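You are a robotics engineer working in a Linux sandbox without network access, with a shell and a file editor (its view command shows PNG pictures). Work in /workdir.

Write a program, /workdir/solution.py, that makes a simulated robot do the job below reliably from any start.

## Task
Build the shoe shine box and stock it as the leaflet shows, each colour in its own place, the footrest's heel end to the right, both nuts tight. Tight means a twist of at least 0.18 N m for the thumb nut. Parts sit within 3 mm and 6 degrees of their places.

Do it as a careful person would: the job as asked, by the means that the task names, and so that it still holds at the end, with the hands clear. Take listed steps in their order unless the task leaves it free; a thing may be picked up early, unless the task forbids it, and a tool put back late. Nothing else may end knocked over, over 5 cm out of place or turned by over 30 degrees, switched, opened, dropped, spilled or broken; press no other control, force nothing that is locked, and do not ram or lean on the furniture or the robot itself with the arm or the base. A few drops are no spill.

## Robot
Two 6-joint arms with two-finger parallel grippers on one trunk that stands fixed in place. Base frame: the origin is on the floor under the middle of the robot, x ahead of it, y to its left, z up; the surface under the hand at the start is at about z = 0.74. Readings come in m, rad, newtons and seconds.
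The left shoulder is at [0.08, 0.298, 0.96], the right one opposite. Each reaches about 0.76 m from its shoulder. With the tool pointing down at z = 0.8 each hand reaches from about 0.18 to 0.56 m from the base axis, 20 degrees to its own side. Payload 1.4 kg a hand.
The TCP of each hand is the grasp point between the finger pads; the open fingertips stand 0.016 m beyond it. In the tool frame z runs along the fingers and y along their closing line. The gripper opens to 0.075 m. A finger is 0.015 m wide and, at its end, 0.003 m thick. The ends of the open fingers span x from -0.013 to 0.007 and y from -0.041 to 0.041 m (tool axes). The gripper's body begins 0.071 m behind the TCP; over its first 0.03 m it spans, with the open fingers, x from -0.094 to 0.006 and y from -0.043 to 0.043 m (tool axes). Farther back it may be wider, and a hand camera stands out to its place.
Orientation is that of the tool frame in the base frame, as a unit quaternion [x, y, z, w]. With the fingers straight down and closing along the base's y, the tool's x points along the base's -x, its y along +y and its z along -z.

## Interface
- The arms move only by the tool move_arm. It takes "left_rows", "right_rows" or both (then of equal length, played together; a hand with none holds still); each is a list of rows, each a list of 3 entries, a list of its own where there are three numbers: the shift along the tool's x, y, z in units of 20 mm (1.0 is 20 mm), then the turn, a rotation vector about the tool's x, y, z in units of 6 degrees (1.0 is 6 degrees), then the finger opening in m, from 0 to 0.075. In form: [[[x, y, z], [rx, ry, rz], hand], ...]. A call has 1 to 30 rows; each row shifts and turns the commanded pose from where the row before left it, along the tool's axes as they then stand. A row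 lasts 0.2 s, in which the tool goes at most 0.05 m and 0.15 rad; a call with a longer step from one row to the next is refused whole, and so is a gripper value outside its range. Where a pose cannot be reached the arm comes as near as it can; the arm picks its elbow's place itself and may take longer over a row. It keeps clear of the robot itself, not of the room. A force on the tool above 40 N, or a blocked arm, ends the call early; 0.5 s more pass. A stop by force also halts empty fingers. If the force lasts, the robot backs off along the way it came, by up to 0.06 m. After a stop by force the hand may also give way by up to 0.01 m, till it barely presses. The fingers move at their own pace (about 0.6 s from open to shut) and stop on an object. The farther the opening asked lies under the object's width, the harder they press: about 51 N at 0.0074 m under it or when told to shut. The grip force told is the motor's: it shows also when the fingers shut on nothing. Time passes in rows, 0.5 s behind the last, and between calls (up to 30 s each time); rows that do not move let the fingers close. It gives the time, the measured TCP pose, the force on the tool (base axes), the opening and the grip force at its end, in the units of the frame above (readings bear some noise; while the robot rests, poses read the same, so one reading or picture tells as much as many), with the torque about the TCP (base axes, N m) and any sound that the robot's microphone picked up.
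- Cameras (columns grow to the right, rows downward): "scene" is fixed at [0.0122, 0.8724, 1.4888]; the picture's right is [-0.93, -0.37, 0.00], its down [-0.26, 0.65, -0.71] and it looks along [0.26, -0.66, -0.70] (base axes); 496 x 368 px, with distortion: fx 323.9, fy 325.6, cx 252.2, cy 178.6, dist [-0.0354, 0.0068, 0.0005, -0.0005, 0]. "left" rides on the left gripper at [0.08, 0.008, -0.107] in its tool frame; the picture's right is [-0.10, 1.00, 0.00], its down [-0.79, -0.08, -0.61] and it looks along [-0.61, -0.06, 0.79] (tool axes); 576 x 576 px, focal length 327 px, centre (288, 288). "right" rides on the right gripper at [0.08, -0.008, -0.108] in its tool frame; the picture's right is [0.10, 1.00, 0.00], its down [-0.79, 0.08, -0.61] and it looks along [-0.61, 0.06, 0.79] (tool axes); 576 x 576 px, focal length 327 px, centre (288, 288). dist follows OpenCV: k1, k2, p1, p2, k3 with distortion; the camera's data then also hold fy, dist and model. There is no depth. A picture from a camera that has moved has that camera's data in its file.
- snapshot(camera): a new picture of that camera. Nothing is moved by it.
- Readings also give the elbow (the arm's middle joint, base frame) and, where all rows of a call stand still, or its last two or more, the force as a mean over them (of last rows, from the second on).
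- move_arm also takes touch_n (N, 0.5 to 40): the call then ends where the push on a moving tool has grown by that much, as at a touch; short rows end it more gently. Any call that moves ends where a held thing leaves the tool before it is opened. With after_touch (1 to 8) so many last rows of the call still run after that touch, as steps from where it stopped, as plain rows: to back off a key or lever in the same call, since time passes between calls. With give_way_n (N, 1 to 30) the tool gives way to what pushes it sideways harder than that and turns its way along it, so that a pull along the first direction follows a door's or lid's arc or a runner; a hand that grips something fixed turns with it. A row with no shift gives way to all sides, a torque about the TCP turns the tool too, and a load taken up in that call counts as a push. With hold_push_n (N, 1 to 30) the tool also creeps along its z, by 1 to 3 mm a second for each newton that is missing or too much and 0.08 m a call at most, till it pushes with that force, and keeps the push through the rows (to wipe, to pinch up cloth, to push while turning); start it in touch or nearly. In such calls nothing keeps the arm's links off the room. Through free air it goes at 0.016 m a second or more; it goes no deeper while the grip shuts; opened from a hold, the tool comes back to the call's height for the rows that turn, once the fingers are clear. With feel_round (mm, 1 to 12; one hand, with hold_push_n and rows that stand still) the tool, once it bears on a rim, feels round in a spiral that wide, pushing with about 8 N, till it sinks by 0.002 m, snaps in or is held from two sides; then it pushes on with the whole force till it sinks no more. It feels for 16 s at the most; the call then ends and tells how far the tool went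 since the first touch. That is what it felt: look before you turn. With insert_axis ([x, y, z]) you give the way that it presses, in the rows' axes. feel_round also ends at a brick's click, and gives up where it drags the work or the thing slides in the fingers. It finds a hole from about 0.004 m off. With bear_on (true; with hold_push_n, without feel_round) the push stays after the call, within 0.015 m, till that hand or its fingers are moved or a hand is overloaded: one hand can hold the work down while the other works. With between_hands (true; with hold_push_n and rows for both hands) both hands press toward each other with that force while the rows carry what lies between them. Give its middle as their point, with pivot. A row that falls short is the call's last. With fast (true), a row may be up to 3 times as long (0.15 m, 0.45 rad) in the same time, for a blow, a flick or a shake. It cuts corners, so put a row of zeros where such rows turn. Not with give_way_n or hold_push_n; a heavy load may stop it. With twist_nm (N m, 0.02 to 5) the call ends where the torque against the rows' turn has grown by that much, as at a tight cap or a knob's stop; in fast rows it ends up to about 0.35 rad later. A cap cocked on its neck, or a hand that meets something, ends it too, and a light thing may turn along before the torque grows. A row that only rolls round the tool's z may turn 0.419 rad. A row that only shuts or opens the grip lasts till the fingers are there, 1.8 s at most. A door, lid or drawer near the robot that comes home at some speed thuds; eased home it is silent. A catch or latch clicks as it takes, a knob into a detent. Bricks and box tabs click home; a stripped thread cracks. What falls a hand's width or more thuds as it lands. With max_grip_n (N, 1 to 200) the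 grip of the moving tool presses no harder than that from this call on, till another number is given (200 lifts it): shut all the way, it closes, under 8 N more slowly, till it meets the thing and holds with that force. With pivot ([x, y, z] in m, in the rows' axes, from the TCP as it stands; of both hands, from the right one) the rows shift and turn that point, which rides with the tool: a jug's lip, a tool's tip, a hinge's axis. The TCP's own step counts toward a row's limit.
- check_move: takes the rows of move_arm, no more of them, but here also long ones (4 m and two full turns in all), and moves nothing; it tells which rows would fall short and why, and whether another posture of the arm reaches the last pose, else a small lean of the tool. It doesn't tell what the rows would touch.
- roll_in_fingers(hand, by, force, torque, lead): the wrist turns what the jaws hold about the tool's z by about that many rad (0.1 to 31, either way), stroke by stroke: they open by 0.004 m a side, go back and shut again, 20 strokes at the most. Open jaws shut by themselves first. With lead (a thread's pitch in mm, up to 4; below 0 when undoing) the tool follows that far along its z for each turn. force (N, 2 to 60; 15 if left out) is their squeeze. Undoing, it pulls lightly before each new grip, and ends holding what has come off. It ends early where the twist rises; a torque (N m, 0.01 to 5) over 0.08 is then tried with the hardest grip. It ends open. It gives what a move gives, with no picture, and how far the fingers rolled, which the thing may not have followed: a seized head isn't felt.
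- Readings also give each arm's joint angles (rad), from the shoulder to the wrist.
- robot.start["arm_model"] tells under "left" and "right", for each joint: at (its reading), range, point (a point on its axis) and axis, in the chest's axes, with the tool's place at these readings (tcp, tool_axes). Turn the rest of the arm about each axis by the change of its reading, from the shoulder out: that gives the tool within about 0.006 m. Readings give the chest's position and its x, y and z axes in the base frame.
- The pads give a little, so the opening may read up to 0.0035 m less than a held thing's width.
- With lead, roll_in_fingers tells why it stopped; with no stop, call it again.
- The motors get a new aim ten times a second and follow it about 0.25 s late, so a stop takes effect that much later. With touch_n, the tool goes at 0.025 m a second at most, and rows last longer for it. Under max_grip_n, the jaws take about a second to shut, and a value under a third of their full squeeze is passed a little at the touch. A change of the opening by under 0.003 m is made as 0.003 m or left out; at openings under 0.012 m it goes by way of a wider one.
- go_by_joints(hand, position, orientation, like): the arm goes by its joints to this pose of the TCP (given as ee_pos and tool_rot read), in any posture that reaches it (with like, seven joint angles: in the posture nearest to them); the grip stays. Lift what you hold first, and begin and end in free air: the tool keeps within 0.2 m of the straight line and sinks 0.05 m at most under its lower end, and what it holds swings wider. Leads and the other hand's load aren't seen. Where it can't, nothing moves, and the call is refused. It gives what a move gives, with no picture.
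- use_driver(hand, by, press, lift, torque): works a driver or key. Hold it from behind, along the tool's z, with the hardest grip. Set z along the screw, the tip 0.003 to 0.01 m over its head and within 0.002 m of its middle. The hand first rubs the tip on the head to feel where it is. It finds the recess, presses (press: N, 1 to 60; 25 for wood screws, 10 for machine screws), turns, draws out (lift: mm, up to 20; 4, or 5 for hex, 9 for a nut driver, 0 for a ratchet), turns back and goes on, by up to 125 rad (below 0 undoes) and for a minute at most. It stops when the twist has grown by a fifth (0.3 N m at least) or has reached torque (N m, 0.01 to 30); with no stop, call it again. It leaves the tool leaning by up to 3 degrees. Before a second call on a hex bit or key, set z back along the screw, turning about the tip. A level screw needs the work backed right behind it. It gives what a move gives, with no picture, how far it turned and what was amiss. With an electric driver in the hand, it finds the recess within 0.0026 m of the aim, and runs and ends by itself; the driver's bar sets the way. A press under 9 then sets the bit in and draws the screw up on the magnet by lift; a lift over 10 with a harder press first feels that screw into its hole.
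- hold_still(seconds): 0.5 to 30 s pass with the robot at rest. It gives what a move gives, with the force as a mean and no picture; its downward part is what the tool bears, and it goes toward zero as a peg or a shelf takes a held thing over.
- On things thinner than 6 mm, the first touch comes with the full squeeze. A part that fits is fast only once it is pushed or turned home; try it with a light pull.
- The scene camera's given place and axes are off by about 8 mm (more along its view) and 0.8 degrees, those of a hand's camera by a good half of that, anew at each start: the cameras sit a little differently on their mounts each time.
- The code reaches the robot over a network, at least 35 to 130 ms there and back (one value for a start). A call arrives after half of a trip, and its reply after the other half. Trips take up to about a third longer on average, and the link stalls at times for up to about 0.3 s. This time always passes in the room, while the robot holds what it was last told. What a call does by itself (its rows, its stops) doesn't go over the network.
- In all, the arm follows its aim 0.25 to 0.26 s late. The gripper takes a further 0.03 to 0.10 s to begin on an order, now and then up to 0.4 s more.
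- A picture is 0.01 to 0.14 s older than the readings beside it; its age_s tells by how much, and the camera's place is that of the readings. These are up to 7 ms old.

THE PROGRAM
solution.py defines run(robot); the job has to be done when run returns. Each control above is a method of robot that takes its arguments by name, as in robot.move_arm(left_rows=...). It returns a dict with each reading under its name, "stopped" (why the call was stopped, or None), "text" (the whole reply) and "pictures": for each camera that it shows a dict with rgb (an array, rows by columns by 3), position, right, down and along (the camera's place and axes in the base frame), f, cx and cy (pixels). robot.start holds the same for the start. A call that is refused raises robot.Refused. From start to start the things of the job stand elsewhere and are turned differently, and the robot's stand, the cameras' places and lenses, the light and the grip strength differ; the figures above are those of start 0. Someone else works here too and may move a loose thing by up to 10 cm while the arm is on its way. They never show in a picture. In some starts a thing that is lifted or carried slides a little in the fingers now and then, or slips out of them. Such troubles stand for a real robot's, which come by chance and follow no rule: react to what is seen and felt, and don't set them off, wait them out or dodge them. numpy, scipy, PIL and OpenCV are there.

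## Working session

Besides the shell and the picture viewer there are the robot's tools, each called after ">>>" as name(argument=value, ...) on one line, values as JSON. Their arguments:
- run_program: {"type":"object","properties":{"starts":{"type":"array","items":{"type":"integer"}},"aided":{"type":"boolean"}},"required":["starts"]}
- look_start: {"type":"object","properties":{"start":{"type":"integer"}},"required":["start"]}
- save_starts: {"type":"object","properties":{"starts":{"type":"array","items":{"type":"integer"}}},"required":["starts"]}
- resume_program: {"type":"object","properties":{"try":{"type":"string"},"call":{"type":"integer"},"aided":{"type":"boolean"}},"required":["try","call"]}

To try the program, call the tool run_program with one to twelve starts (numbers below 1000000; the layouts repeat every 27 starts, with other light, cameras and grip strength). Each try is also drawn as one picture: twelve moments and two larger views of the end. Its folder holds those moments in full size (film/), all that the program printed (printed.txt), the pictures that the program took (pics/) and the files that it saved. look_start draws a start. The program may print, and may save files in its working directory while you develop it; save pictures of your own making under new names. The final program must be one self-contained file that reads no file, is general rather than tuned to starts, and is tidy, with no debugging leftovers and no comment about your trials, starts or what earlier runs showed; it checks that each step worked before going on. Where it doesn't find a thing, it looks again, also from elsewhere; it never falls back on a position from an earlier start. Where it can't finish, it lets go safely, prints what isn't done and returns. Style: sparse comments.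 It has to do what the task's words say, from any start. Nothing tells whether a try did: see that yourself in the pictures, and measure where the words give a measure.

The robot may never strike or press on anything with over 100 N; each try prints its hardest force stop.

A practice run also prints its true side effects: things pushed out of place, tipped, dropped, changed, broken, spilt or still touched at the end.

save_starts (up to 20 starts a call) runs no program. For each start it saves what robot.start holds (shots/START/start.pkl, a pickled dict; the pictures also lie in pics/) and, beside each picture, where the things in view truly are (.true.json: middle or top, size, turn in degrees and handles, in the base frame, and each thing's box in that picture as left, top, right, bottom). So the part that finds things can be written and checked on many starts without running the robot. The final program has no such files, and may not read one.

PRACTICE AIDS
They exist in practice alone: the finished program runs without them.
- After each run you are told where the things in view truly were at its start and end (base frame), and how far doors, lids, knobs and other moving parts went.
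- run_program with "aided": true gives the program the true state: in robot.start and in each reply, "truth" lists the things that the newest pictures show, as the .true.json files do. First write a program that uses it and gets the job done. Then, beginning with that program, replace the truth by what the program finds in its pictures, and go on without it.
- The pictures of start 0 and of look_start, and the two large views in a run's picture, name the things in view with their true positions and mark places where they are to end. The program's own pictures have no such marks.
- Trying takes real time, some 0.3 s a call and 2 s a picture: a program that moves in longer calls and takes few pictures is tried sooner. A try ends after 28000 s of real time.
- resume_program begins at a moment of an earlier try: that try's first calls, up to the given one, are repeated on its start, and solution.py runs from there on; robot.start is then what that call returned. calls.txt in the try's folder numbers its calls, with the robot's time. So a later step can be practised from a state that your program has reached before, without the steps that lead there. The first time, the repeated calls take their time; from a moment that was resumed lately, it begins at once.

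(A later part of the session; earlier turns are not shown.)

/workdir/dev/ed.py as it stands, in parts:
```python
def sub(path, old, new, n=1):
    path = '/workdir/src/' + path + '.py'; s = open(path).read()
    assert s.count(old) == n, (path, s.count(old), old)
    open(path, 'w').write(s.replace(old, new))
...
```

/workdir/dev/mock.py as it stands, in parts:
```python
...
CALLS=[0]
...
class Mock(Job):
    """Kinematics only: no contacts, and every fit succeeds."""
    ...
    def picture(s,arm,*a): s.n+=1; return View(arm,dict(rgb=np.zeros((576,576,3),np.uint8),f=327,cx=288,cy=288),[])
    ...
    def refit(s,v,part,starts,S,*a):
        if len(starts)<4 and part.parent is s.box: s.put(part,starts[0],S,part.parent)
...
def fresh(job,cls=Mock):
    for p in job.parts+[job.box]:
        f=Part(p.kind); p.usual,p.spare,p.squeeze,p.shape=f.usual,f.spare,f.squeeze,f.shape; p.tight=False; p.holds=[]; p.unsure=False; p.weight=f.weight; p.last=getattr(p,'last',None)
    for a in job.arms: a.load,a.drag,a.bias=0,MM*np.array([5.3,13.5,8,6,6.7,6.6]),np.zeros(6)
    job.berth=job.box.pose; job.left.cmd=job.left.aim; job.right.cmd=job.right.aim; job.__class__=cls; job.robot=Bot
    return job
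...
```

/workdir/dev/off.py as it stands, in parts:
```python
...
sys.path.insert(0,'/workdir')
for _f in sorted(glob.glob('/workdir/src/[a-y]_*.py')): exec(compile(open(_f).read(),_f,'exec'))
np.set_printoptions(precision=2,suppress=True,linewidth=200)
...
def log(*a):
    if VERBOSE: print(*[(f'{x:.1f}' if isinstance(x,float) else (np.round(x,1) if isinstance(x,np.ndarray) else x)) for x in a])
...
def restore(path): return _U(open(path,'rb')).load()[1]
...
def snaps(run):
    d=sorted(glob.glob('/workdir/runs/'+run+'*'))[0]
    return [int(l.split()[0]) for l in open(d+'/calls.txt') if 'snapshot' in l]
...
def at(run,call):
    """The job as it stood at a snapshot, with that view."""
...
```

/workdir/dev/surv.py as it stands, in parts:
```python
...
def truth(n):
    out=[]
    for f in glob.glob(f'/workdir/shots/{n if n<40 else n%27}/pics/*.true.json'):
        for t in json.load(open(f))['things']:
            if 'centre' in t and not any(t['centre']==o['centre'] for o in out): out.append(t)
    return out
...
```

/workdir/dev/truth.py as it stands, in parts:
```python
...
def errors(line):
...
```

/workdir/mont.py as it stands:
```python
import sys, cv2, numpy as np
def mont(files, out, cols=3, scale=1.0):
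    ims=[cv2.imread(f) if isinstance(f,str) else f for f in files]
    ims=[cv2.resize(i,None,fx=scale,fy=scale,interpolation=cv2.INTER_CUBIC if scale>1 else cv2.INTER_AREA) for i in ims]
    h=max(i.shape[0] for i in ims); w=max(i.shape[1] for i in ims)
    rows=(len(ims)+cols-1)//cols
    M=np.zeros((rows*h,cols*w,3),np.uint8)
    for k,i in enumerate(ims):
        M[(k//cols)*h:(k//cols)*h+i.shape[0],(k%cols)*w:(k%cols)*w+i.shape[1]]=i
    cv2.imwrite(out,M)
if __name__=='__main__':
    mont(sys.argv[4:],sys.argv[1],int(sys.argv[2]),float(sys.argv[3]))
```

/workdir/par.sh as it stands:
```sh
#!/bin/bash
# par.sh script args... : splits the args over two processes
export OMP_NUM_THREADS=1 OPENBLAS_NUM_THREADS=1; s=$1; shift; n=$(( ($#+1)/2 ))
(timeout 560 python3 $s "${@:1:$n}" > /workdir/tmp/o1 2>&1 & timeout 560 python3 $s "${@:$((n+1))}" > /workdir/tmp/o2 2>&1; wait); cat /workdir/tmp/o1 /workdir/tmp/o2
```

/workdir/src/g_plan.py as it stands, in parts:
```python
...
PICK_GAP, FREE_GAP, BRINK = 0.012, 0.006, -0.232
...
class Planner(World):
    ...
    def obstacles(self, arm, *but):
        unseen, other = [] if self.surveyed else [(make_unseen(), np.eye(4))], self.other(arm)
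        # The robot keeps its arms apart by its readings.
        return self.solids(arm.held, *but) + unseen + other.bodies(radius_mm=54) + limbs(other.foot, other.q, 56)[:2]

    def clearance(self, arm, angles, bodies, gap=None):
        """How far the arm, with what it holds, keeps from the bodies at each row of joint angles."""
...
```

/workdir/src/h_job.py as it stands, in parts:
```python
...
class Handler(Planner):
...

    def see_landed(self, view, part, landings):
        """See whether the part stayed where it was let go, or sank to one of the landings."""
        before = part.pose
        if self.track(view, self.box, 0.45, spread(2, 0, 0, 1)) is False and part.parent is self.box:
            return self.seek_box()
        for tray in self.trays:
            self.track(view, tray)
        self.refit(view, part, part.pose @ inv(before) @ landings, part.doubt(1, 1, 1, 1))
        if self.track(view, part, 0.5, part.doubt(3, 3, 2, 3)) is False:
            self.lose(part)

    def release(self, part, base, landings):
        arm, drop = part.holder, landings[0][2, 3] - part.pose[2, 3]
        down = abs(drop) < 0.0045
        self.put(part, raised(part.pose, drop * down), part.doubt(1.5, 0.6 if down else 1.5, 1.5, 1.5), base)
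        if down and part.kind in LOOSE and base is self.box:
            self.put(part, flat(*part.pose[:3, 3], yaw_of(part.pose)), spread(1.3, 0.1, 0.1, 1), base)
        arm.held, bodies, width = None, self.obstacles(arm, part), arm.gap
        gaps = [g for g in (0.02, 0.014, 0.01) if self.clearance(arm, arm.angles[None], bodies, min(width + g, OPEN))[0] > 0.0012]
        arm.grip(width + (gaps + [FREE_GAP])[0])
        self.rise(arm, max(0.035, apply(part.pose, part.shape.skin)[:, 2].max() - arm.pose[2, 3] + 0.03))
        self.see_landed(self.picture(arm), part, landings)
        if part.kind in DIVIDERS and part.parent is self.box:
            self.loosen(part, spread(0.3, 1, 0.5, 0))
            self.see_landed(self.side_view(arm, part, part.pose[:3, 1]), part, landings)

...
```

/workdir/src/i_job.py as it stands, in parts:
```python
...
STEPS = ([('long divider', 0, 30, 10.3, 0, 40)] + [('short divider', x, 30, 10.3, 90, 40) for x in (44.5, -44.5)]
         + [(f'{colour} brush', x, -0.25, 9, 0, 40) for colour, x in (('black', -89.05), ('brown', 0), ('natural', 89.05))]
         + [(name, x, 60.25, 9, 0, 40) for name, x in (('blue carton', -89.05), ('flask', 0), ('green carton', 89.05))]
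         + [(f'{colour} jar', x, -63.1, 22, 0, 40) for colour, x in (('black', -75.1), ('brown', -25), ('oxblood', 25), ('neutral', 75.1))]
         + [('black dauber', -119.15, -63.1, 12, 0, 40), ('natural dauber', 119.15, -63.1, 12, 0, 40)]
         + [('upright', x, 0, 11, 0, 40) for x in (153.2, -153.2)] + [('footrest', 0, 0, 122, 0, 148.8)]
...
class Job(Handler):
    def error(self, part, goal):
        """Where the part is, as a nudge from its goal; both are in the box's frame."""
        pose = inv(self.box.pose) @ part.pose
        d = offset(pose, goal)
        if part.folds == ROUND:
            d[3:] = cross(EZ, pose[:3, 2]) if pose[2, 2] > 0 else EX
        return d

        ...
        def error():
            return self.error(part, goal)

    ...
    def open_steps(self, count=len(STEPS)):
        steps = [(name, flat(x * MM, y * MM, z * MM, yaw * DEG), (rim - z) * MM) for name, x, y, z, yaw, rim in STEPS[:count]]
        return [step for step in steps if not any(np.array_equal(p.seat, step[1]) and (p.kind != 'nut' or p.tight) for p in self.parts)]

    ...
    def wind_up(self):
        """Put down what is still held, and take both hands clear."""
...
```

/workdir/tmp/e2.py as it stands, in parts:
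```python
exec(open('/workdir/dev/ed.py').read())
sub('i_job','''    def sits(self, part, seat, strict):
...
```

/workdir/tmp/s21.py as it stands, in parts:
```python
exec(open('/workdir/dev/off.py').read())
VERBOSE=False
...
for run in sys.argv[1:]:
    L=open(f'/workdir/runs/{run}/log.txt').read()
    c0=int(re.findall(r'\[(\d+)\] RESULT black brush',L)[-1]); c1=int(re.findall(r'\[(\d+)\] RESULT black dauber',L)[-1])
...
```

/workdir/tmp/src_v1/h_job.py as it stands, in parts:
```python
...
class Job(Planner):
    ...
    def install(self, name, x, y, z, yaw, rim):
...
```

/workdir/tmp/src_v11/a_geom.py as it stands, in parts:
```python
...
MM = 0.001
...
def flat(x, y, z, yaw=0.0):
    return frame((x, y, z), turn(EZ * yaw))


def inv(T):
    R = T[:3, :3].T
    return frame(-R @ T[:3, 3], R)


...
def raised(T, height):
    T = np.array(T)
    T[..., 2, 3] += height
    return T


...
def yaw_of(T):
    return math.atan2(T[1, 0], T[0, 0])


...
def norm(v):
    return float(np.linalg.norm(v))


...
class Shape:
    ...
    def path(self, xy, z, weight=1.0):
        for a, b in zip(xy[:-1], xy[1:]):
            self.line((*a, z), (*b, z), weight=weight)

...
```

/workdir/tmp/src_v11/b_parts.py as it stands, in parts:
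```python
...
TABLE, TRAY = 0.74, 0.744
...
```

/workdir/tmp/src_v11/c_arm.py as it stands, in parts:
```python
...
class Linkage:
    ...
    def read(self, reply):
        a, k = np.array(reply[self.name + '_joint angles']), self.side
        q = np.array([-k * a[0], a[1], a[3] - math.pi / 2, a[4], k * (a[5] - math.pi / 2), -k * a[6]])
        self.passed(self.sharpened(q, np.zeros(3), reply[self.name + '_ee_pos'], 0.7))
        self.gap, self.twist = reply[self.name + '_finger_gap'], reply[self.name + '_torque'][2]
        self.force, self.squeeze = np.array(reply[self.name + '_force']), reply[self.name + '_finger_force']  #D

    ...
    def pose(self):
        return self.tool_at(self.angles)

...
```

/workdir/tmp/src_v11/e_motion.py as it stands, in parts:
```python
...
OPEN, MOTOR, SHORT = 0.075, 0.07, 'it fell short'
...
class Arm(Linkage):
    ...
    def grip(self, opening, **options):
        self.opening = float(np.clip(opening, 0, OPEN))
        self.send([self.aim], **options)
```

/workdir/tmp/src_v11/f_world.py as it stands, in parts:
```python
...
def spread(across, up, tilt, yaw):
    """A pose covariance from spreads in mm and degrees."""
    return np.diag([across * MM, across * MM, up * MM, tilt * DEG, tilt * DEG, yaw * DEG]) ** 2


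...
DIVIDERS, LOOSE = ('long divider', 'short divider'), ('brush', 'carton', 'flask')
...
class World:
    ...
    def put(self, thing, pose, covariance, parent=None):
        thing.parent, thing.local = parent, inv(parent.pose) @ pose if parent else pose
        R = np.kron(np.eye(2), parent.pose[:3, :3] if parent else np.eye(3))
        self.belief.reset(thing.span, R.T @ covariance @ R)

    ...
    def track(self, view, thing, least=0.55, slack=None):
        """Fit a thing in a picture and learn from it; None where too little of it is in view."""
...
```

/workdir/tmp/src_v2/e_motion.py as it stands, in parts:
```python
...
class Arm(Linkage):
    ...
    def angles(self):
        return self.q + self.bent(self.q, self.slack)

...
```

```bash
cd /workdir; cat src/e_motion.py; cat > tmp/s22.py <<'E'
exec(open('/workdir/dev/off.py').read())
VERBOSE=False
import re
for run in sys.argv[1:]:
    L=open(f'/workdir/runs/{run}/log.txt').read(); S=snaps(run)
    for c,name in re.findall(r'\[(\d+)\] RESULT (blue carton|flask|green carton)',L):
        c=int(c); j2,v2=at(run,c); job,v=at(run,S[S.index(c)-1]); arm=job.left if v2.arm.name=='left' else job.right; part=arm.held
        if not part: continue
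        arm.held=None; bodies=job.obstacles(arm,part); a2=v2.arm
        near=[(p.shape,p.pose) for p in job.cargo if p.kind=='brush']
        print(run[-3:],c,name[:5],arm.name[0],f'gap {arm.gap*1e3:.1f} -> {a2.gap*1e3:.1f}','free',np.array([job.clearance(arm,arm.angles[None],near,arm.gap+g)[0]*1e3 for g in (.006,.008,.01,.014)]).round(1),
              'tool',(inv(job.box.pose)@arm.pose)[1:3,3].round(4)*1e3,'->',(inv(j2.box.pose)@a2.pose)[1:3,3].round(4)*1e3)
E
./par.sh tmp/s22.py 040_start161 040_start166 040_start169 039_start152 040_start163 040_start160 040_start164 040_start159| cut -c1-150
```

```text
# ---------------------------------------------------------------- moving an arm

OPEN, MOTOR, SHORT = 0.075, 0.07, 'it fell short'
STIFFNESS = np.array([80, 80, 80, 20, 10, 10])


def tool_down(x, y, z, yaw=0.0, pitch=0.0):
    return frame((x, y, z), turn(EZ * yaw * DEG) @ turn(-EY * pitch * DEG) @ DOWN)


def between(corners, step=0.03):
    """Joint angles along straight lines through the corners."""
    path = [corners[0][None]]
    for a, b in zip(corners[:-1], corners[1:]):
        n = int(np.abs(b - a).max() / step) + 1
        path.append(a + np.outer(np.arange(1, n + 1) / n, b - a))
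    return np.vstack(path)


def paced(path, pace):
    """The path cut into rows that start and end gently."""
    T = chain(path)[0]
    steps = np.maximum(np.linalg.norm(np.diff(T[:, :3, 3], axis=0), axis=1),
                       np.linalg.norm(np.diff(T[:, :3, :3], axis=0), axis=(1, 2)) / 4.5)
    way = np.r_[0, np.cumsum(steps + 1e-9)]
    for n in itertools.count(1):
        k = np.arange(n)
        speeds = np.minimum(1, np.minimum(0.4 * (k + 1), 0.3 * (n - k)))
        if speeds.sum() * pace >= way[-1]:
            at = np.r_[0, np.cumsum(speeds)] / speeds.sum() * way[-1]
            return np.column_stack([np.interp(at, way, joint) for joint in path.T])


def droop(angles):
    """How far the joints trail under one newton of weight at the TCP."""
    T, points, axes = chain(angles)
    return cross(axes, T[..., None, :3, 3] - points)[..., 2] / STIFFNESS


def limbs(stand, angles, radius_mm):
    """The (shape, pose) of each link, from the upper arm out."""
    _, points, axes = chain(angles)
    points[5] += MOTOR * axes[4]
    points, across = apply(stand, points), stand[:3, :3] @ axes[1]
    return [(make_link(round(norm(z) / MM), radius_mm), frame(a, np.c_[cross(across, unit(z)), across, unit(z)]))
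            for a, z in zip(points[1:], np.diff(points[1:], axis=0))]


class Arm(Linkage):
    """Follows paths of true joint angles, aiming ahead of each joint by what friction and load take."""

    def __init__(self, name, world):
        super().__init__(name, world.robot.start)
        self.world, self.aim, self.opening, self.white = world, self.q, OPEN, None
        self.drag, self.bias, self.load = MM * np.array([5.3, 13.5, 8, 6, 6.7, 6.6]), np.zeros(6), 0.0
        self.hand, self.held = Thing('hand', make_hand(75)), None
        self.hand.parent, self.hand.local = self, np.eye(4)

    def limits(self, margin=0.0):
        """The range of the true joint angles; the robot keeps to its limits by its readings."""
        error = self.errors[self.OFFSET]
        return LIMIT + (np.maximum(error, -0.03) + margin, np.minimum(error, 0.03) - margin)

    def solve(self, T):
        poses = T.reshape(-1, 4, 4)
        angles, room = solve_chain(inv(nudged(self.foot, self.errors[self.FOOT])) @ poses, self.limits())
        far = np.flatnonzero(room > -0.3)
        far = far[self.share(angles[far]) < 1]
        for _ in range(6 if len(far) else 0):
            angles[far], room[far] = solve_chain(np.linalg.solve(self.stand(angles[far]), poses[far]), self.limits())
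        return angles.reshape(T.shape[:-2] + (6,)), room.reshape(T.shape[:-2])

    def trim(self, angles):
        return self.bias + (self.load + (self.held.weight if self.held else 0)) * droop(angles)

    def bodies(self, angles=None, radius_mm=42):
        angles = self.angles if angles is None else angles
        T = self.tool_at(angles)
        return [(make_hand(round(self.gap / MM)), T), (make_stalk(), T)] + limbs(self.stand(angles), angles, radius_mm)

    def anchor(self):
        """Make the commanded pose the one that is read, which also ends any push."""
        aim = np.clip(self.q, LIMIT[0] + 0.01, LIMIT[1] - 0.01)
        T = self.foot @ chain(aim)[0]
        with suppress(self.world.robot.Refused):
            self.world.call('go_by_joints', hand=self.name, position=T[:3, 3].tolist(),
                            orientation=Rotation.from_matrix(T[:3, :3]).as_quat().tolist())
            self.aim = aim

    def send(self, aims, **options):
        """Play one row for each aim; tells why the arm was stopped, if it was."""
        aims = np.clip(aims, LIMIT[0] + 0.004, LIMIT[1] - 0.004)
        poses = chain(np.vstack([self.aim, aims]))[0]
        steps = [inv(a) @ b for a, b in zip(poses[:-1], poses[1:])]
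        rows = []
        for D in steps:
            shift, w = D[:3, 3], turn_of(D[:3, :3])
            n = int(max(norm(shift) / 0.049, norm(w) / 0.148)) + 1
            rows += [[(turn(-w * k / n) @ shift / n / 0.02).tolist(), (w / n / (6 * DEG)).tolist(), self.opening] for k in range(n)]
        for i in range(0, len(rows), 30):
            reply = self.world.call('move_arm', **{self.name + '_rows': rows[i:i + 30]}, **options)
            astray = 'out of reach' in reply['text'] or (i + 30 >= len(rows) and np.abs(aims[-1] - self.q).max() > 0.3)
            if reply['stopped'] or astray:
                self.aim = self.q
                self.anchor()
                return reply['stopped'] or SHORT
        self.aim = aims[-1]

    def glide(self, path, pace=0.034, learn=True, bearing=0.0, **options):
        """Follow the path at the pace (with none, in one row for each of its points), bearing down with so many newtons."""
        path = np.vstack([self.angles, path])
        path = paced(between(path), pace) if pace else path
        runs, run, last = [], np.zeros(6), path[0]
        for angles in path[1:]:
            step = (angles - last) * (np.abs(angles - last) > 0.4 * MM)
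            run, last = step + run * (step * run >= 0), last + step
            runs.append(run)
        ways, far = np.sign(runs), np.abs(run) > 0.012
        reads = path[1:] - self.bent(path[1:], np.where(ways, ways, self.slack))
        aims = reads + ways * self.drag * np.interp(np.abs(runs), (0, 0.006, 0.06), (0.55, 0.95, 1.15))
        aims = np.vstack([aims, aims[-1], aims[-1], reads[-1]])
        stopped = self.send(aims + self.trim(aims) - bearing * droop(aims), **options)
        if not stopped:
            self.slack = np.where(far, ways[-1], self.slack)
            miss, give = learn * far * np.clip(reads[-1] - self.q, -0.008, 0.008), far * droop(self.q)
            log('glide', learn and json.dumps([self.name, self.held and self.held.kind, round(self.load, 3), *[np.round(x * 1e3, 1).tolist() for x in (self.q, run, reads[-1] - self.q, self.bias, self.drag, self.trim(self.q))]]))
            self.load = np.clip(self.load + 0.45 * miss @ give / (give @ give + 0.004 ** 2), -2, 2)
            self.bias += 0.12 * miss
            self.drag += 0.06 * miss * ways[-1]
        return stopped

    def line(self, *poses):
        """Joint angles along straight lines of the tool from where it is through these poses."""
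        way = [self.pose]
        for T in poses:
            start, d = way[-1], offset(T, way[-1])
            n = int(max(norm(d[:3]) / 0.005, norm(d[3:]) / 0.03)) + 1
            way += [nudged(start, d * k / n) for k in range(1, n + 1)]
        return np.clip(self.solve(np.array(way[1:]))[0], *self.limits())

    def grip(self, opening, **options):
        self.opening = float(np.clip(opening, 0, OPEN))
        self.send([self.aim], **options)
161 324 blue  r gap 47.1 -> 61.2 free [5.2 4.3 3.4 1.4] tool [59.5 62.1] -> [ 57.5 100. ]
161 360 blue  l gap 46.7 -> 60.8 free [7.9 7.  6.1 4.1] tool [61.  69.3] -> [ 60.9 101.4]
161 402 blue  r gap 46.7 -> 60.8 free [7.2 6.2 5.3 3.3] tool [60.7 67.8] -> [60.1 98.5]
161 432 flask r gap 47.9 -> 61.9 free [7.3 6.3 5.3 3.3] tool [61.2 62.1] -> [ 62.  122.1]
161 459 green r gap 47.1 -> 61.2 free [5.6 4.6 3.6 1.7] tool [60.1 58.6] -> [ 61.5 105.2]
166 281 blue  r gap 47.2 -> 60.8 free [5.3 4.3 3.3 1.3] tool [59.9 56.9] -> [59.2 98.8]
166 311 flask r gap 47.6 -> 67.6 free [7.7 6.7 5.8 3.8] tool [60. 68.] -> [ 61.9 123.3]
166 365 green r gap 47.6 -> 61.6 free [5.6 4.6 3.6 1.6] tool [60.2 60.6] -> [ 60.2 103.5]
169 268 blue  r gap 47.2 -> 60.8 free [7.1 6.1 5.1 3.1] tool [60.9 58.8] -> [59.6 99.5]
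169 297 blue  l gap 47.2 -> 67.1 free [8.  7.1 6.1 4.1] tool [60.2 67. ] -> [ 59.9 101. ]
169 321 flask r gap 48.0 -> 57.7 free [ 3.7  2.9  1.9 -0.1] tool [59.3 59.2] -> [ 60.4 123.9]
169 365 green r gap 47.2 -> 61.2 free [5.6 4.6 3.6 1.6] tool [59.7 61.2] -> [ 60.5 101.2]
152 287 blue  r gap 47.3 -> 53.2 free [6. 5. 4. 2.] tool [59.7 53.1] -> [ 60.2 103.5]
152 313 blue  l gap 47.0 -> 67.2 free [8.1 7.1 6.1 4.1] tool [59.5 65.6] -> [ 59.4 101.9]
152 337 flask r gap 47.9 -> 61.9 free [6.7 5.8 4.9 2.9] tool [60.8 65.4] -> [ 60.2 119.7]
152 362 green r gap 48.2 -> 62.2 free [8.  7.1 6.1 4.2] tool [62.3 61.6] -> [ 61.4 102.2]
163 288 blue  r gap 47.0 -> 61.0 free [7.3 6.4 5.4 3.5] tool [61.  59.7] -> [59.5 97.7]
163 323 flask r gap 47.8 -> 61.8 free [5.7 4.8 3.9 2. ] tool [59.7 59.2] -> [ 62.2 127.7]
163 344 green r gap 47.3 -> 61.3 free [6.2 5.2 4.2 2.2] tool [59.3 61.8] -> [ 60.2 100.5]
160 251 blue  r gap 47.2 -> 61.2 free [6.8 5.9 4.9 3.1] tool [60.6 59.3] -> [59.1 97.3]
160 280 blue  r gap 47.2 -> 61.2 free [7. 6. 5. 3.] tool [60.3 61.8] -> [ 60.6 103. ]
160 311 flask r gap 48.0 -> 61.6 free [5.2 4.2 3.3 1.5] tool [59.7 58.5] -> [ 58.  119.5]
160 359 green r gap 47.2 -> 61.2 free [6.2 5.2 4.3 2.6] tool [60.6 59. ] -> [ 61.3 103.9]
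164 284 blue  r gap 46.9 -> 61.0 free [5.1 4.2 3.2 1.2] tool [60.2 59. ] -> [60.7 99.7]
164 313 flask r gap 47.8 -> 61.8 free [7.5 6.6 5.6 3.6] tool [60.3 66. ] -> [ 62.3 124.9]
164 345 green r gap 47.2 -> 61.1 free [7.5 6.5 5.6 3.7] tool [61.2 59.7] -> [ 61.6 103.3]
159 360 blue  r gap 46.9 -> 57.1 free [5.  4.1 3.1 1.2] tool [59.8 59.5] -> [ 60.  102.3]
159 383 flask r gap 47.9 -> 57.8 free [4.6 3.6 2.6 0.7] tool [59.8 63.1] -> [ 60.6 124.6]
159 448 green r gap 47.3 -> 61.2 free [5.7 4.8 3.9 2.1] tool [59.5 64.3] -> [ 59.4 103. ]
```

```bash
cd /workdir; cat > tmp/s23.py <<'E'
exec(open('/workdir/dev/off.py').read())
VERBOSE=False
import re
runs=sys.argv[1:]; sys.path.insert(0,'/workdir/dev'); import truth
for run in runs:
    n=int(run.split('start')[1])
    if n not in truth.T: continue
    o=truth.errors(truth.T[n]); L=open(f'/workdir/runs/{run}/log.txt').read(); S=snaps(run); est={}; hist={}
    for c,name in re.findall(r'\[(\d+)\] RESULT (\w+ carton|flask|\w+ jar|\w+ dauber)',L):
        c=int(c)
        if c not in S: continue
        j2,v2=at(run,c); job,v=at(run,S[S.index(c)-1]); arm=job.left if v2.arm.name=='left' else job.right; part=arm.held
        if not part: continue
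        arm.held=None
        if not j2.track(v2,j2.box,.45,spread(2,0,0,1)): continue
        for p in j2.cargo:
            if p.kind in LOOSE and p.name!=name and p.seat is not None:
                free=job.clearance(arm,arm.angles[None],[(p.shape,job.box.pose@p.local)],v2.arm.gap)[0]
                if free<.008:
                    seat=min(p.seat@p.twins,key=lambda T:norm(j2.error(p,T)))
                    hist.setdefault(p.name,[p.seat[0,3],f'{j2.error(p,seat)[:2].round(4)*1e3}'])
                    p.local=est.get(p.name,p.local); j2.put(p,flat(*p.pose[:3,3],yaw_of(p.pose)),spread(1.3,.1,.1,1),j2.box); r=j2.track(v2,p,.6); est[p.name]=p.local
                    hist[p.name].append(f'| {name[-3:]} {free*1e3:.1f} {"" if r else r}{j2.error(p,seat)[:2].round(4)*1e3}')
    for k,h in hist.items():
        print(n,k[:5],*h[1:],' TRUE',*[e.round(1) for kk,s,e in o if kk=='br' and abs(s[0]-h[0]*1e3)<1])
E
./par.sh tmp/s23.py $(cd runs; ls -d 039* 040*) | sed 's/  */ /g; s/\[ /[/g' | cut -c1-170
```

```text
152 black [0.1 -1.9] | ton 6.0 [0.5 -2.1] | ton 1.1 [0.8 -3.1] TRUE [1.2 -3.4]
152 brown [-0.1 0.1] | ask 2.9 [-0.3 -0.1] | jar 3.2 [0. 0.2] | jar 5.1 [-0.2 -2. ] TRUE [0.1 -0. ]
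152 flask [0.5 -0.1] | ton 6.2 [0.1 -0.1] TRUE [0.1 -0. ]
152 natur [-0.1 -0.5] | ton 4.2 [-0. 0.1] TRUE [0.2 0.3]
153 black [-1.8 -0.9] | ton 1.3 [-0.9 -0.1] TRUE [-1.1 -0.3]
153 brown [0.1 0.4] | ask 1.2 [0.2 -0.5] | jar 4.4 [0.1 -0.2] | jar 5.3 [0. -0.5] TRUE [-0.1 -0.2]
153 natur [-1.2 -0.4] | ton 3.4 [-0.8 -0.4] | jar 6.2 [-1. -0.3] TRUE [-1.2 -0.1]
154 black [1. 0.3] | ton 4.7 [0.9 0.1] | ton 2.5 [0.5 -0.1] | jar 3.8 [0.6 -0.1] TRUE [0.2 -0.4]
154 brown [-0.3 0.4] | ask 5.4 [-0.7 0.4] | jar 5.5 [-0.6 0.6] | jar 6.5 [-0.7 0.7] TRUE [-0.9 0.2]
154 natur [0.3 -0.7] | ton 2.7 [0.2 -0.7] | jar 5.0 [0. -0.5] TRUE [0.1 -0.1]
155 black [-0.8 -1.8] | ton 2.5 [-0.1 -0.7] TRUE [0.3 -0.9]
155 brown [0. -1.3] | ask 2.9 [-0.2 -1.3] | jar 4.8 [-0.3 -2.3] | jar 3.2 [-0.3 -2.2] TRUE [-0.8 -1.2]
155 natur [-0.1 -0.9] | ton 1.4 [-0.2 -1.4] | jar 5.8 [-0.4 -1.3] TRUE [-0.8 -1.6]
156 black [-1.6 0.1] | ton 1.8 [-0.7 -1.3] TRUE [-0.9 -1.6]
156 brown [0.3 0.2] | ask 3.2 [0.4 0. ] | jar 5.9 False[0.4 0. ] | jar 7.4 [-0. -0.3] TRUE [1. 0.2]
156 natur [-1.3 0.8] | ton 4.3 [-0.7 0.6] | jar 6.5 [-1.2 0.5] TRUE [-1. -0.1]
157 black [-0.8 -1.2] | ton 3.9 [-0.8 -0.5] TRUE [-0.4 -0.2]
157 brown [0.6 -0.7] | ask 0.7 [0.8 -1.6] | jar 6.9 [0.5 -2.3] | jar 4.2 [0.4 -2.2] TRUE [0.5 -1.7]
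157 natur [0.1 0.3] | ton 2.1 [0.2 0.1] | jar 7.6 [-0. 0.2] TRUE [-0.5 -0.1]
158 black [-1.1 -1.2] | ton 1.6 [0.1 -0.8] TRUE [0.3 -0.9]
158 brown [0.6 -0.1] | ask 4.6 [0.5 -0.2] | jar 5.5 [0.9 0.1] | jar 5.8 [0.6 0.3] TRUE [0.2 -0.5]
158 natur [-0. 0.4] | ton 1.6 [0.3 -0.5] | ton 3.3 [0.4 -0.5] | jar 5.7 [0.2 -0.3] TRUE [0.2 -0. ]
170 black [0.2 0.5] | ton 5.0 [-0.4 0.4] | ton 5.8 [-0.3 0.4] TRUE [-0.1 -0.2]
170 brown [-0.5 1. ] | ask 1.8 [-0.6 0.6] | jar 5.3 [-0.3 0.8] | jar 6.8 [-0.8 -0.2] TRUE [-0.1 1. ]
170 natur [-1.1 0. ] | ton 2.2 [-0.7 -0.3] | jar 5.3 [-0.8 0.3] TRUE [-1.1 -0.9]
175 black [-0.2 0.1] | ton 3.4 [-0.9 0.4] TRUE [-0.9 0.6]
175 brown [1. 0.1] | ask 1.5 [0.9 -0.2] | jar 7.5 [1. -0.2] | jar 6.1 [3.4 0.1] TRUE [1.1 0.2]
175 natur [0.2 0.8] | ton 2.3 [0.2 0.5] | ton 4.1 [0.1 0.4] | jar 5.8 [-0. 0.6] TRUE [0.1 0.7]
Traceback (most recent call last):
 File "/workdir/tmp/s23.py", line 12, in <module>
 j2,v2=at(run,c); job,v=at(run,S[S.index(c)-1]); arm=job.left if v2.arm.name=='left' else job.right; part=arm.held
 ~~^^^^^^^^^^^^^^^^^^^^^
 File "<string>", line 63, in at
 File "<string>", line 34, in pic
ValueError: 453 is not in list
159 black [1.4 0.2] | ton 3.1 [0.7 1.3] | jar 3.5 False[0.7 1.3] TRUE [1.2 1. ]
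159 brown [-0.3 0.9] | ask 2.6 [-0.4 0.5] | jar 7.5 [0.1 0.7] | jar 6.0 [-0.4 0.9] TRUE [-0.7 0.4]
159 natur [0.2 0.3] | ton 2.1 [0.2 0.2] | jar 5.4 [0. 0.3] TRUE [0.4 -0.3]
160 black [0.5 -0.5] | ton 3.1 [0.8 -1.2] | ton 3.0 [0.6 -1. ] | jar 3.1 False[0.6 -1. ] TRUE [0.8 -0.7]
160 brown [-0.2 -0.4] | ask 1.5 [-0.1 -1.3] | jar 5.2 [-0. -1.1] | jar 3.7 [-0.2 -0.9] TRUE [-0.3 -0.8]
160 natur [-0.3 0.2] | ton 2.6 [-0.1 0.1] | jar 3.9 [-0.2 0. ] TRUE [-0.3 0. ]
161 black [-0.4 0.6] | ton 1.4 [0. -2.1] | ton 4.1 [-0. -2.] | ton 3.3 [0.4 -2.1] TRUE [0. -2.3]
161 brown [0.5 -0.5] | ask 3.3 [0.4 -0.6] | jar 5.8 [0.1 -1. ] | jar 3.2 [0.4 -0.3] TRUE [-0. -0.4]
161 natur [0.5 0.1] | ton 1.7 [0.3 -0.5] | jar 6.8 [0.3 -0.2] TRUE [-0.1 -0.6]
162 black [0.1 0.3] | ton 1.5 [0.8 0.4] TRUE [1. 0.7]
162 brown [-0.3 -0.5] | ask 1.8 [-0.1 -0.6] TRUE [0.3 0. ]
163 black [-0.1 -0.8] | ton 3.5 [-1.3 -1.1] | jar 5.2 [-0.3 -2.2] TRUE [-0.1 -1.5]
163 brown [1.3 -0.7] | ask 2.0 [1.3 -1. ] | jar 4.0 [1.1 -2. ] | jar 5.7 [1.1 -1.5] TRUE [0.8 -0.9]
163 natur [0.7 -0.8] | ton 2.2 [0.7 -0.8] | jar 5.2 [0.4 -0.7] TRUE [0.8 -0.2]
164 black [0.7 0.4] | ton 1.2 [2. -0.1] TRUE [2.4 0.3]
164 brown [0.1 -0.9] | ask 3.6 [0.2 -0.8] | jar 4.6 [0.1 -1. ] | jar 5.5 [0.2 -2. ] TRUE [0. -1.2]
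164 natur [0.1 -0.6] | ton 3.7 [0. -0.6] | jar 2.1 [0.3 -0.7] TRUE [0.4 -0.4]
165 black [-0.5 -0.8] | ton 1.1 [-0.4 -1.3] | jar 5.0 [-0.8 -0.1] TRUE [-0. -0.8]
165 brown [-0.1 0.6] | ask 2.7 [0. 0.3] | jar 6.6 [-0. 0.4] | jar 6.3 [0.1 0.9] TRUE [-0.1 1. ]
165 natur [0.1 -0.2] | ton 1.9 [-0. -0.4] | jar 4.5 [-0. -0.4] TRUE
166 black [-0.1 -0.1] | ton 1.3 [0.1 -1.1] | jar 6.5 [-0.1 -2.1] TRUE [-0. -2.3]
166 brown [-0.4 -1.2] | ask 1.0 [-0.4 -1.4] | jar 5.9 [-0.3 -2. ] | jar 4.4 [-0.2 -2. ] TRUE [-0. -1.6]
166 natur [-0.6 0.3] | ton 1.6 [-0.1 -0.6] | jar 5.1 [-0.4 -0.5] TRUE [-0.1 -0.8]
167 black [-0.9 0.2] | ton 2.0 [-0.9 -0.5] TRUE [-0. -0.8]
167 brown [0.4 0.7] | ask 2.5 [0.4 0.5] | jar 6.9 [0.8 0.6] | jar 5.0 [0.4 0.7] TRUE [1. 0.3]
167 natur [-0. -0.1] | ton 2.5 [-0.2 -0.2] | jar 2.8 [-0.1 -0.4] TRUE [-0.1 -0.6]
169 black [0.3 -0.8] | ton 3.1 [0.6 -0.4] | ton 1.2 [0.3 -2.6] TRUE [0.8 -2.4]
169 brown [-0.4 1. ] | ask 1.9 [-0.3 1.1] | jar 7.3 [-0. 0.8] | jar 6.6 [-0.4 1.3] TRUE [0.1 0.5]
169 natur [-0.7 0.4] | ton 1.6 [-0.7 0.4] | jar 5.5 [-0.9 0.6] TRUE [-0.7 0.5]
171 black [0. 0.2] | ton 1.4 [0. -0.2] TRUE [-0.1 -0.7]
171 brown [0.2 0.9] | ask 3.3 [-0.1 0.6] | jar 5.5 [0.1 1.3] TRUE [-0. 0.6]
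171 natur [-0.4 0.2] | ton 4.5 [-0.7 0.1] | jar 5.2 [-0.6 0.2] TRUE [-0. -0.1]
```

```bash
cd /workdir; cat > tmp/e.py <<'E'
exec(open('/workdir/dev/ed.py').read())
sub('h_job','''    def see_landed(self, view, part, landings):
''','''    def see_landed(self, view, part, landings, neighbours=()):
''')
sub('h_job','''        for tray in self.trays:
            self.track(view, tray)
        self.refit(view, part, part.pose @ inv(before)''','''        for tray in self.trays:
            self.track(view, tray)
        for neighbour in neighbours:
            self.put(neighbour, flat(*neighbour.pose[:3, 3], yaw_of(neighbour.pose)), spread(1.3, 0.1, 0.1, 1), self.box)
            self.track(view, neighbour, 0.6)
        self.refit(view, part, part.pose @ inv(before)''')
sub('h_job','''        gaps = [g for g in (0.02, 0.014, 0.01) if self.clearance(arm, arm.angles[None], bodies, min(width + g, OPEN))[0] > 0.0012]
        arm.grip(width + (gaps + [FREE_GAP])[0])
''','''        loose = [p for p in self.cargo if p.kind in LOOSE and p.seat is not None and base is self.box]

        def free(gap, bodies):
            return self.clearance(arm, arm.angles[None], bodies, min(width + gap, OPEN))[0]

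        # Fingers that open too wide nudge loose neighbours out of place.
        for gap in (0.02, 0.014, 0.01, 0.008, FREE_GAP):
            close = [p for p in loose if free(gap, [(p.shape, p.pose)]) < 0.4 * gap]
            if not close and free(gap, bodies) > 0.0012:
                break
        arm.grip(width + gap)
''')
sub('h_job','''        self.see_landed(self.picture(arm), part, landings)
        if part.kind in DIVIDERS''','''        self.see_landed(self.picture(arm), part, landings, close)
        if part.kind in DIVIDERS''')
E
python3 tmp/e.py; sed -n '/def see_landed/,/def put_down/p' src/h_job.py
cat > tmp/t4.py <<'E'
exec(open('/workdir/dev/mock.py').read().split("if __name__")[0])
out=[]
def log(*a):
    if a[0] in ('TROUBLE',): out.append(' '.join(map(str,a)))
class M3(Mock):
    def see_landed(s,v,part,landings,nb=()):
        if part.parent is s.box: G.append(f'{(v.arm.gap-s.want)*1e3:.0f}'+'*'*len(nb))
        Mock.see_landed(s,v,part,landings,nb)
for run in sys.argv[1:]:
    job=fresh(restore(f'/workdir/runs/{run}/box.pk'),M3); out.clear(); G=[]
    try:
        for step in job.open_steps(): job.install(*step)
        job.wind_up()
    except Exception as e: out.append('EXC '+traceback.format_exc()[-300:])
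    print(run,job.n,*G,*out[:3])
E
./par.sh tmp/t4.py $(python3 -c "
import glob
L={}
for f in sorted(glob.glob('/workdir/runs/*/box.pk')):
    r=f.split('/')[-2]; L[int(r.split('start')[1])%27]=r
print(*[L[k] for k in sorted(L)])") | cut -c1-220
```

```text
    def see_landed(self, view, part, landings, neighbours=()):
        """See whether the part stayed where it was let go, or sank to one of the landings."""
        before = part.pose
        if self.track(view, self.box, 0.45, spread(2, 0, 0, 1)) is False and part.parent is self.box:
            return self.seek_box()
        for tray in self.trays:
            self.track(view, tray)
        for neighbour in neighbours:
            self.put(neighbour, flat(*neighbour.pose[:3, 3], yaw_of(neighbour.pose)), spread(1.3, 0.1, 0.1, 1), self.box)
            self.track(view, neighbour, 0.6)
        self.refit(view, part, part.pose @ inv(before) @ landings, part.doubt(1, 1, 1, 1))
        if self.track(view, part, 0.5, part.doubt(3, 3, 2, 3)) is False:
            self.lose(part)

    def release(self, part, base, landings):
        arm, drop = part.holder, landings[0][2, 3] - part.pose[2, 3]
        down = abs(drop) < 0.0045
        self.put(part, raised(part.pose, drop * down), part.doubt(1.5, 0.6 if down else 1.5, 1.5, 1.5), base)
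        if down and part.kind in LOOSE and base is self.box:
            self.put(part, flat(*part.pose[:3, 3], yaw_of(part.pose)), spread(1.3, 0.1, 0.1, 1), base)
        arm.held, bodies, width = None, self.obstacles(arm, part), arm.gap
        loose = [p for p in self.cargo if p.kind in LOOSE and p.seat is not None and base is self.box]

        def free(gap, bodies):
            return self.clearance(arm, arm.angles[None], bodies, min(width + gap, OPEN))[0]

        # Fingers that open too wide nudge loose neighbours out of place.
        for gap in (0.02, 0.014, 0.01, 0.008, FREE_GAP):
            close = [p for p in loose if free(gap, [(p.shape, p.pose)]) < 0.4 * gap]
            if not close and free(gap, bodies) > 0.0012:
                break
        arm.grip(width + gap)
        self.rise(arm, max(0.035, apply(part.pose, part.shape.skin)[:, 2].max() - arm.pose[2, 3] + 0.03))
        self.see_landed(self.picture(arm), part, landings, close)
        if part.kind in DIVIDERS and part.parent is self.box:
            self.loosen(part, spread(0.3, 1, 0.5, 0))
            self.see_landed(self.side_view(arm, part, part.pose[:3, 1]), part, landings)

    def put_down(self, part, spot):
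040_start162 546 20 70 20 70 20 70 6 6 6 6 8 6 6 10 14 10 20 10 20 20 20 20 20
040_start163 529 20 70 6 70 20 70 6 6 6 6 6 6 10 10 10 10 20 10 20 20 20 20 20
040_start164 525 20 70 20 70 20 70 6 6 6 6 8 6 6 14 10 10 20 14 20 20 20 20 20
040_start165 395 20 70 20 70 20 70 6 6 6 6 6 6 10 14 10 EXC                               ~~~~~~~~~~~~^^^^^^^^^^^^^^^^^^^^^^^^^^^^^
  File "/workdir/src/i_job.py", line 194, in advance
    self.seek(part)
    ~~~~~~~~~^^^^^^
  File "/workdir/src/h_job.py", line 108, in seek
    raise Lost(f'the {part.name} was not found')
Lost: the neutral jar was not found

040_start166 551 20 70 20 70 20 70 6 6 6 6 8 6 10 10 10 10 20 14 20 20 20 20 20
040_start167 566 20 70 20 70 20 70 6 6 6 6 8 6 20 10 10 10 20 20 20 20 20 20 20
040_start168 528 20 70 20 70 20 70 6 6 6 6 8 6 20 14 10 14 10 20 20 20 20 20 20
040_start169 550 20 70 20 70 20 70 6 6 6 6 6 6 20 10 10 10 20 20 20 20 20 20 20
039_start197 606 20 70 20 70 20 70 6 6 6 6 6 6 20 10 10 10 14 20 20 20 20 20 20
040_start171 520 20 70 20 70 20 70 6 6 6 6 8 6 10 10 10 10 14 14 20 20 20 20 20
035_start118 512 20 70 20 70 20 70 6 6 6 6 6 6 20 10 10 10 14 14 20 20 20 20 20
035_start119 579 20 70 20 70 20 70 6 6 6 6 6 6 6 6 14 10 20 20 20 20 20 20 20
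030_start93 561 6 70 20 70 20 70 6 6 6 6 6 6 20 14 10 14 10 20 20 20 20 20 14
039_start202 593 20 70 20 70 20 70 6 6 6 6 6 6 20 10 10 10 20 20 20 20 20 20 14
035_start122 536 20 70 6 70 20 70 6 6 6 6 8 6 14 10 14 10 20 20 20 20 20 20 20
035_start123 546 20 70 20 70 20 70 6 6 6 6 6 6 20 10 10 10 14 20 20 20 20 20 20
031_start97 550 20 70 20 70 20 70 6 6 6 6 6 6 20 10 10 10 14 20 20 20 20 20 14
039_start152 541 20 70 20 70 20 70 6 6 6 6 8 6 20 10 10 10 8 14 20 20 20 20 14
039_start180 542 20 70 20 70 20 70 6 6 6 6 6 6 10 10 10 14 20 20 20 20 20 20 20
039_start154 554 20 70 20 70 20 70 6 6 6 6 6 6 20 10 10 10 10 14 20 20 20 20 20
039_start155 532 20 70 20 70 20 70 6 6 6 6* 6 6 20 10 10 10 10 14 20 20 20 20 20
039_start156 530 20 70 20 70 6 70 6 6 6 6 6 6 20 10 10 10 14 20 20 20 20 20 20
039_start157 578 20 70 20 70 20 70 6 6 6 6 6 6 20 10 10 10 20 14 20 20 20 20 14
039_start158 579 6 70 20 70 20 70 6 6 6 6 6 6 20 10 10 10 14 20 20 20 20 20 20 20
040_start159 540 20 70 20 70 20 70 6 6 6 6 8 6 6 10 10 10 20 14 20 20 20 20 20
040_start160 584 6 70 20 70 20 70 6 6 6 6 6 6 14 10 10 10 20 20 20 20 20 20 20 20
040_start161 591 6 70 20 70 20 70 6 6 6 6 6 6 20 10 10 10 10 14 20 20 20 20 20 20
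```

```bash
cd /workdir; cat > tmp/s24.py <<'E'
exec(open('/workdir/dev/off.py').read())
VERBOSE=False
import re
class Stop(Exception): pass
for run in sys.argv[1:]:
    L=open(f'/workdir/runs/{run}/log.txt').read(); S=snaps(run); out=[]
    for c,name,z in re.findall(r'\[(\d+)\] RESULT (\w+ brush|\w+ carton|flask|\w+ jar|\w+ dauber) \[ *\S+ +\S+ +(\S+)',L):
        c=int(c)
        try: j2,v2=at(run,c); job,v=at(run,S[S.index(c)-1])
        except ValueError: continue
        arm=job.left if v2.arm.name=='left' else job.right; part=arm.held
        if not part: continue
        job.track(v,job.box,.45,spread(2,0,0,1)); job.track(v,part,.4)
        def grip(o): raise Stop(o)
        arm.grip=grip; w=arm.gap
        seatz=[s[3] for s in STEPS if s[0]==name][0]*MM
        try: job.release(part,job.box,[raised(part.pose,TABLE+seatz-part.pose[2,3])])
        except Stop as e: out.append(f'{name[-3:]} {(v2.arm.gap-w)*1e3:.0f}>{(e.args[0]-w)*1e3:.0f}')
    print(run[-3:],*out)
E
./par.sh tmp/s24.py $(cd runs; ls -d 040*) | cut -c1-220
```

```text
159 ush 20>20 ush 20>20 ush 20>20 ush 20>20 ush 20>20 ton 10>8 ask 10>8 ton 14>8 jar 20>10 jar 20>14 jar 20>14 jar 20>14 ber 20>20 ber 20>20
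160 ush 20>20 ush 20>20 ush 20>20 ton 14>10 ton 14>10 ask 14>8 ton 14>10 jar 20>14 jar 20>14 jar 20>14 jar 20>14 ber 20>20 ber 14>14
161 ush 20>20 ush 20>20 ush 20>20 ton 14>8 ton 14>10 ton 14>10 ask 14>10 ton 14>8 jar 20>20 jar 20>14 jar 20>14 jar 20>14 ber 20>20 ber 20>20
162 ush 20>20 ush 20>20 ush 20>20 ush 20>20 ton 14>8 ask 14>8
163 ush 20>20 ush 20>20 ush 20>20 ton 14>10 ask 14>10 ton 14>10 jar 20>14 jar 20>10 jar 20>14 jar 20>14 ber 20>20 ber 14>14
164 ush 20>20 ush 20>20 ush 20>20 ton 14>8 ask 14>10 ton 14>10 jar 20>20 jar 20>14 jar 20>14 jar 20>10 ber 20>20 ber 20>20
165 ush 20>20 ush 20>20 ush 20>20 ton 20>10 ask 14>10 ton 14>8 jar 20>14 jar 20>14 jar 20>14 jar 20>14 ber 20>20 ber 20>20
166 ush 20>20 ush 20>20 ush 20>20 ton 14>8 ask 20>10 ton 14>8 jar 20>14 jar 20>14 jar 20>14 jar 20>14 ber 20>20 ber 14>14
167 ush 20>20 ush 20>20 ush 20>20 ton 14>8 ask 14>10 ton 14>8 jar 20>20 jar 20>14 jar 20>14 jar 20>14 ber 20>20 ber 20>20
168
169 ush 20>20 ush 20>20 ush 20>20 ton 14>10 ton 20>10 ask 10>8 ton 14>10 jar 20>20 jar 20>14 jar 20>14 jar 20>14 ber 20>20 ber 14>14
171 ush 6>6 ush 20>20 ush 20>20 ton 20>10 ask 10>8 ton 6>6 jar 20>20 jar 20>20 jar 20>14 jar 20>14 ber 14>14 ber 20>20
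```

```bash
cd /workdir; cp -r src tmp/src_v12; python3 dev/final.py; cp solution.py tmp/final_v12.py; wc -l solution.py; head -22 solution.py; grep -n "#" solution.py | cut -c1-150; grep -n -E "log\(|save\(|open\(|pickle|truth|watchdog|CALLS|json" solution.py | grep -v "np.log"; cat dev/final.py | head -60
```

```text
2834 lines; longest 155 ; over 150: 4
undefined []
unused defs []
unread attrs []
unused constants []
2833 solution.py
import itertools
import math
from collections import namedtuple
from contextlib import suppress
from functools import cache, cached_property

import cv2
import numpy as np
from scipy.spatial import ConvexHull
from scipy.spatial.transform import Rotation

cv2.setNumThreads(1)

MM = 0.001
DEG = math.pi / 180
EX, EY, EZ = np.eye(3)


# ---------------------------------------------------------------- frames

def unit(v):
    v = np.asarray(v, float)
19:# ---------------------------------------------------------------- frames
113:# ---------------------------------------------------------------- shapes
269:# ---------------------------------------------------------------- the kit
440:# ---------------------------------------------------------------- the robot's body
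442:# Sections of a finger: z, x of its back edge, y of its inner face and of its outer face.
509:# ---------------------------------------------------------------- arm geometry
591:    # How the foot's error goes with the offsets of the joints, for which it makes up at the fingertips.
682:# ---------------------------------------------------------------- pictures
687:# Colours as logarithms, relative to the table's: brightness, red over blue, and green over both.
1045:# ---------------------------------------------------------------- moving an arm
1189:# ---------------------------------------------------------------- what stands where
1215:# For each kind: its shape, its turns of symmetry, the squeeze that it bears and its grasps.
1230:# Where a part that has fallen over can be pinched from any side: x, z, the axis across, the width, and the fingertips' depth.
1360:            # The size of a small thing in the picture tells little of its distance.
1548:                # The leaflet's print is easily taken for a part in front of it.
1654:# ---------------------------------------------------------------- planning
1659:# By how many degrees of lean and yaw the jaws may miss being square; shutting them squares the part.
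1747:        # The robot keeps its arms apart by its readings.
1853:        # A divider on its edge may topple, and then needs room to be picked up.
1966:            # The tip slips over the top, and must not come so near its edge that the block tips over.
2132:# ---------------------------------------------------------------- handling
2354:        # A hand's own camera sees a divider edge on.
2418:        # Fingers that open too wide nudge loose neighbours out of place.
2474:# ---------------------------------------------------------------- the job
2476:# The leaflet's steps as (part, x, y, z, yaw, height of the rim that it passes), in the box's frame; in mm and degrees.
2762:                # It binds above the footrest: ease it back rather than force the thread.
import ast, glob, sys, re, builtins, collections
text = ''.join(open(f).read() for f in sorted(glob.glob('/workdir/src/[a-z]_*.py')))
def is_debug(n):
    if isinstance(n, ast.Expr) and isinstance(n.value, ast.Call) and isinstance(n.value.func, ast.Name) and n.value.func.id in ('log', 'save'): return True
    return False
lines = text.split('\n'); drop = set()
for n in ast.walk(ast.parse(text)):
    if is_debug(n): drop |= set(range(n.lineno - 1, n.end_lineno))
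    for field in ('body', 'orelse'):
        b = getattr(n, field, None)
        if isinstance(b, list) and b and all(is_debug(x) for x in b): print('EMPTY BLOCK', b[0].lineno, lines[b[0].lineno - 1])
text = '\n'.join(l for i, l in enumerate(lines) if i not in drop and '#D' not in l)
out = sys.argv[1] if len(sys.argv) > 1 else '/workdir/solution.py'
open(out, 'w').write(text)
tree = ast.parse(text); lines = text.split('\n')
print(len(lines), 'lines; longest', max(map(len, lines)), '; over 150:', sum(len(l) > 150 for l in lines))
loads = collections.Counter(); attrs = collections.Counter(); stores = set(); astores = set(); defs = set()
for n in ast.walk(tree):
    if isinstance(n, ast.Name): (loads.update([n.id]) if isinstance(n.ctx, ast.Load) else stores.add(n.id))
    if isinstance(n, ast.Attribute): (attrs.update([n.attr]) if isinstance(n.ctx, ast.Load) else astores.add(n.attr))
    if isinstance(n, (ast.FunctionDef, ast.ClassDef)): defs.add(n.name)
    if isinstance(n, ast.arg): stores.add(n.arg)
    if isinstance(n, ast.ExceptHandler) and n.name: stores.add(n.name)
    if isinstance(n, (ast.Import, ast.ImportFrom)):
        for a in n.names: defs.add((a.asname or a.name).split('.')[0])
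print('undefined', [k for k in loads if k not in stores | defs and not hasattr(builtins, k)])
print('unused defs', [k for k in defs if not loads[k] and not attrs[k] and not k.startswith('__')])
print('unread attrs', [k for k in astores if not attrs[k]])
top = {t.id for n in tree.body if isinstance(n, ast.Assign) for x in n.targets for t in ast.walk(x) if isinstance(t, ast.Name)}
print('unused constants', [k for k in top if not loads[k]])
for f in ast.walk(tree):
    if isinstance(f, ast.FunctionDef):
        l = {n.id for n in ast.walk(f) if isinstance(n, ast.Name) and isinstance(n.ctx, ast.Load)}
        s = {n.id for n in ast.walk(f) if isinstance(n, ast.Name) and isinstance(n.ctx, ast.Store)} | {a.arg for a in f.args.args}
        u = [k for k in s - l if k not in ('_', 'self')]
        if u: print('unused in', f.name, u)
```

```bash
cd /workdir; cat > tmp/t5.py <<'E'
off=open('/workdir/dev/off.py').read().replace("sorted(glob.glob('/workdir/src/[a-y]_*.py'))","['/workdir/solution.py']")
exec(off)
exec(open('/workdir/dev/mock.py').read().split("if __name__")[0].split('\n',1)[1])
del log,save,CALLS
for r in sys.argv[1:]:
    job=fresh(restore(f'/workdir/runs/{r}/box.pk'))
    for step in job.open_steps(): job.install(*step)
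    job.wind_up(); print(r,job.n,job.open_steps())
E
./par.sh tmp/t5.py 040_start168 039_start157; awk 'length>150{print FILENAME": "FNR}' solution.py
```

```text
040_start168 528 []
039_start157 578 []
solution.py: 1261
solution.py: 1513
solution.py: 1883
solution.py: 1913
```

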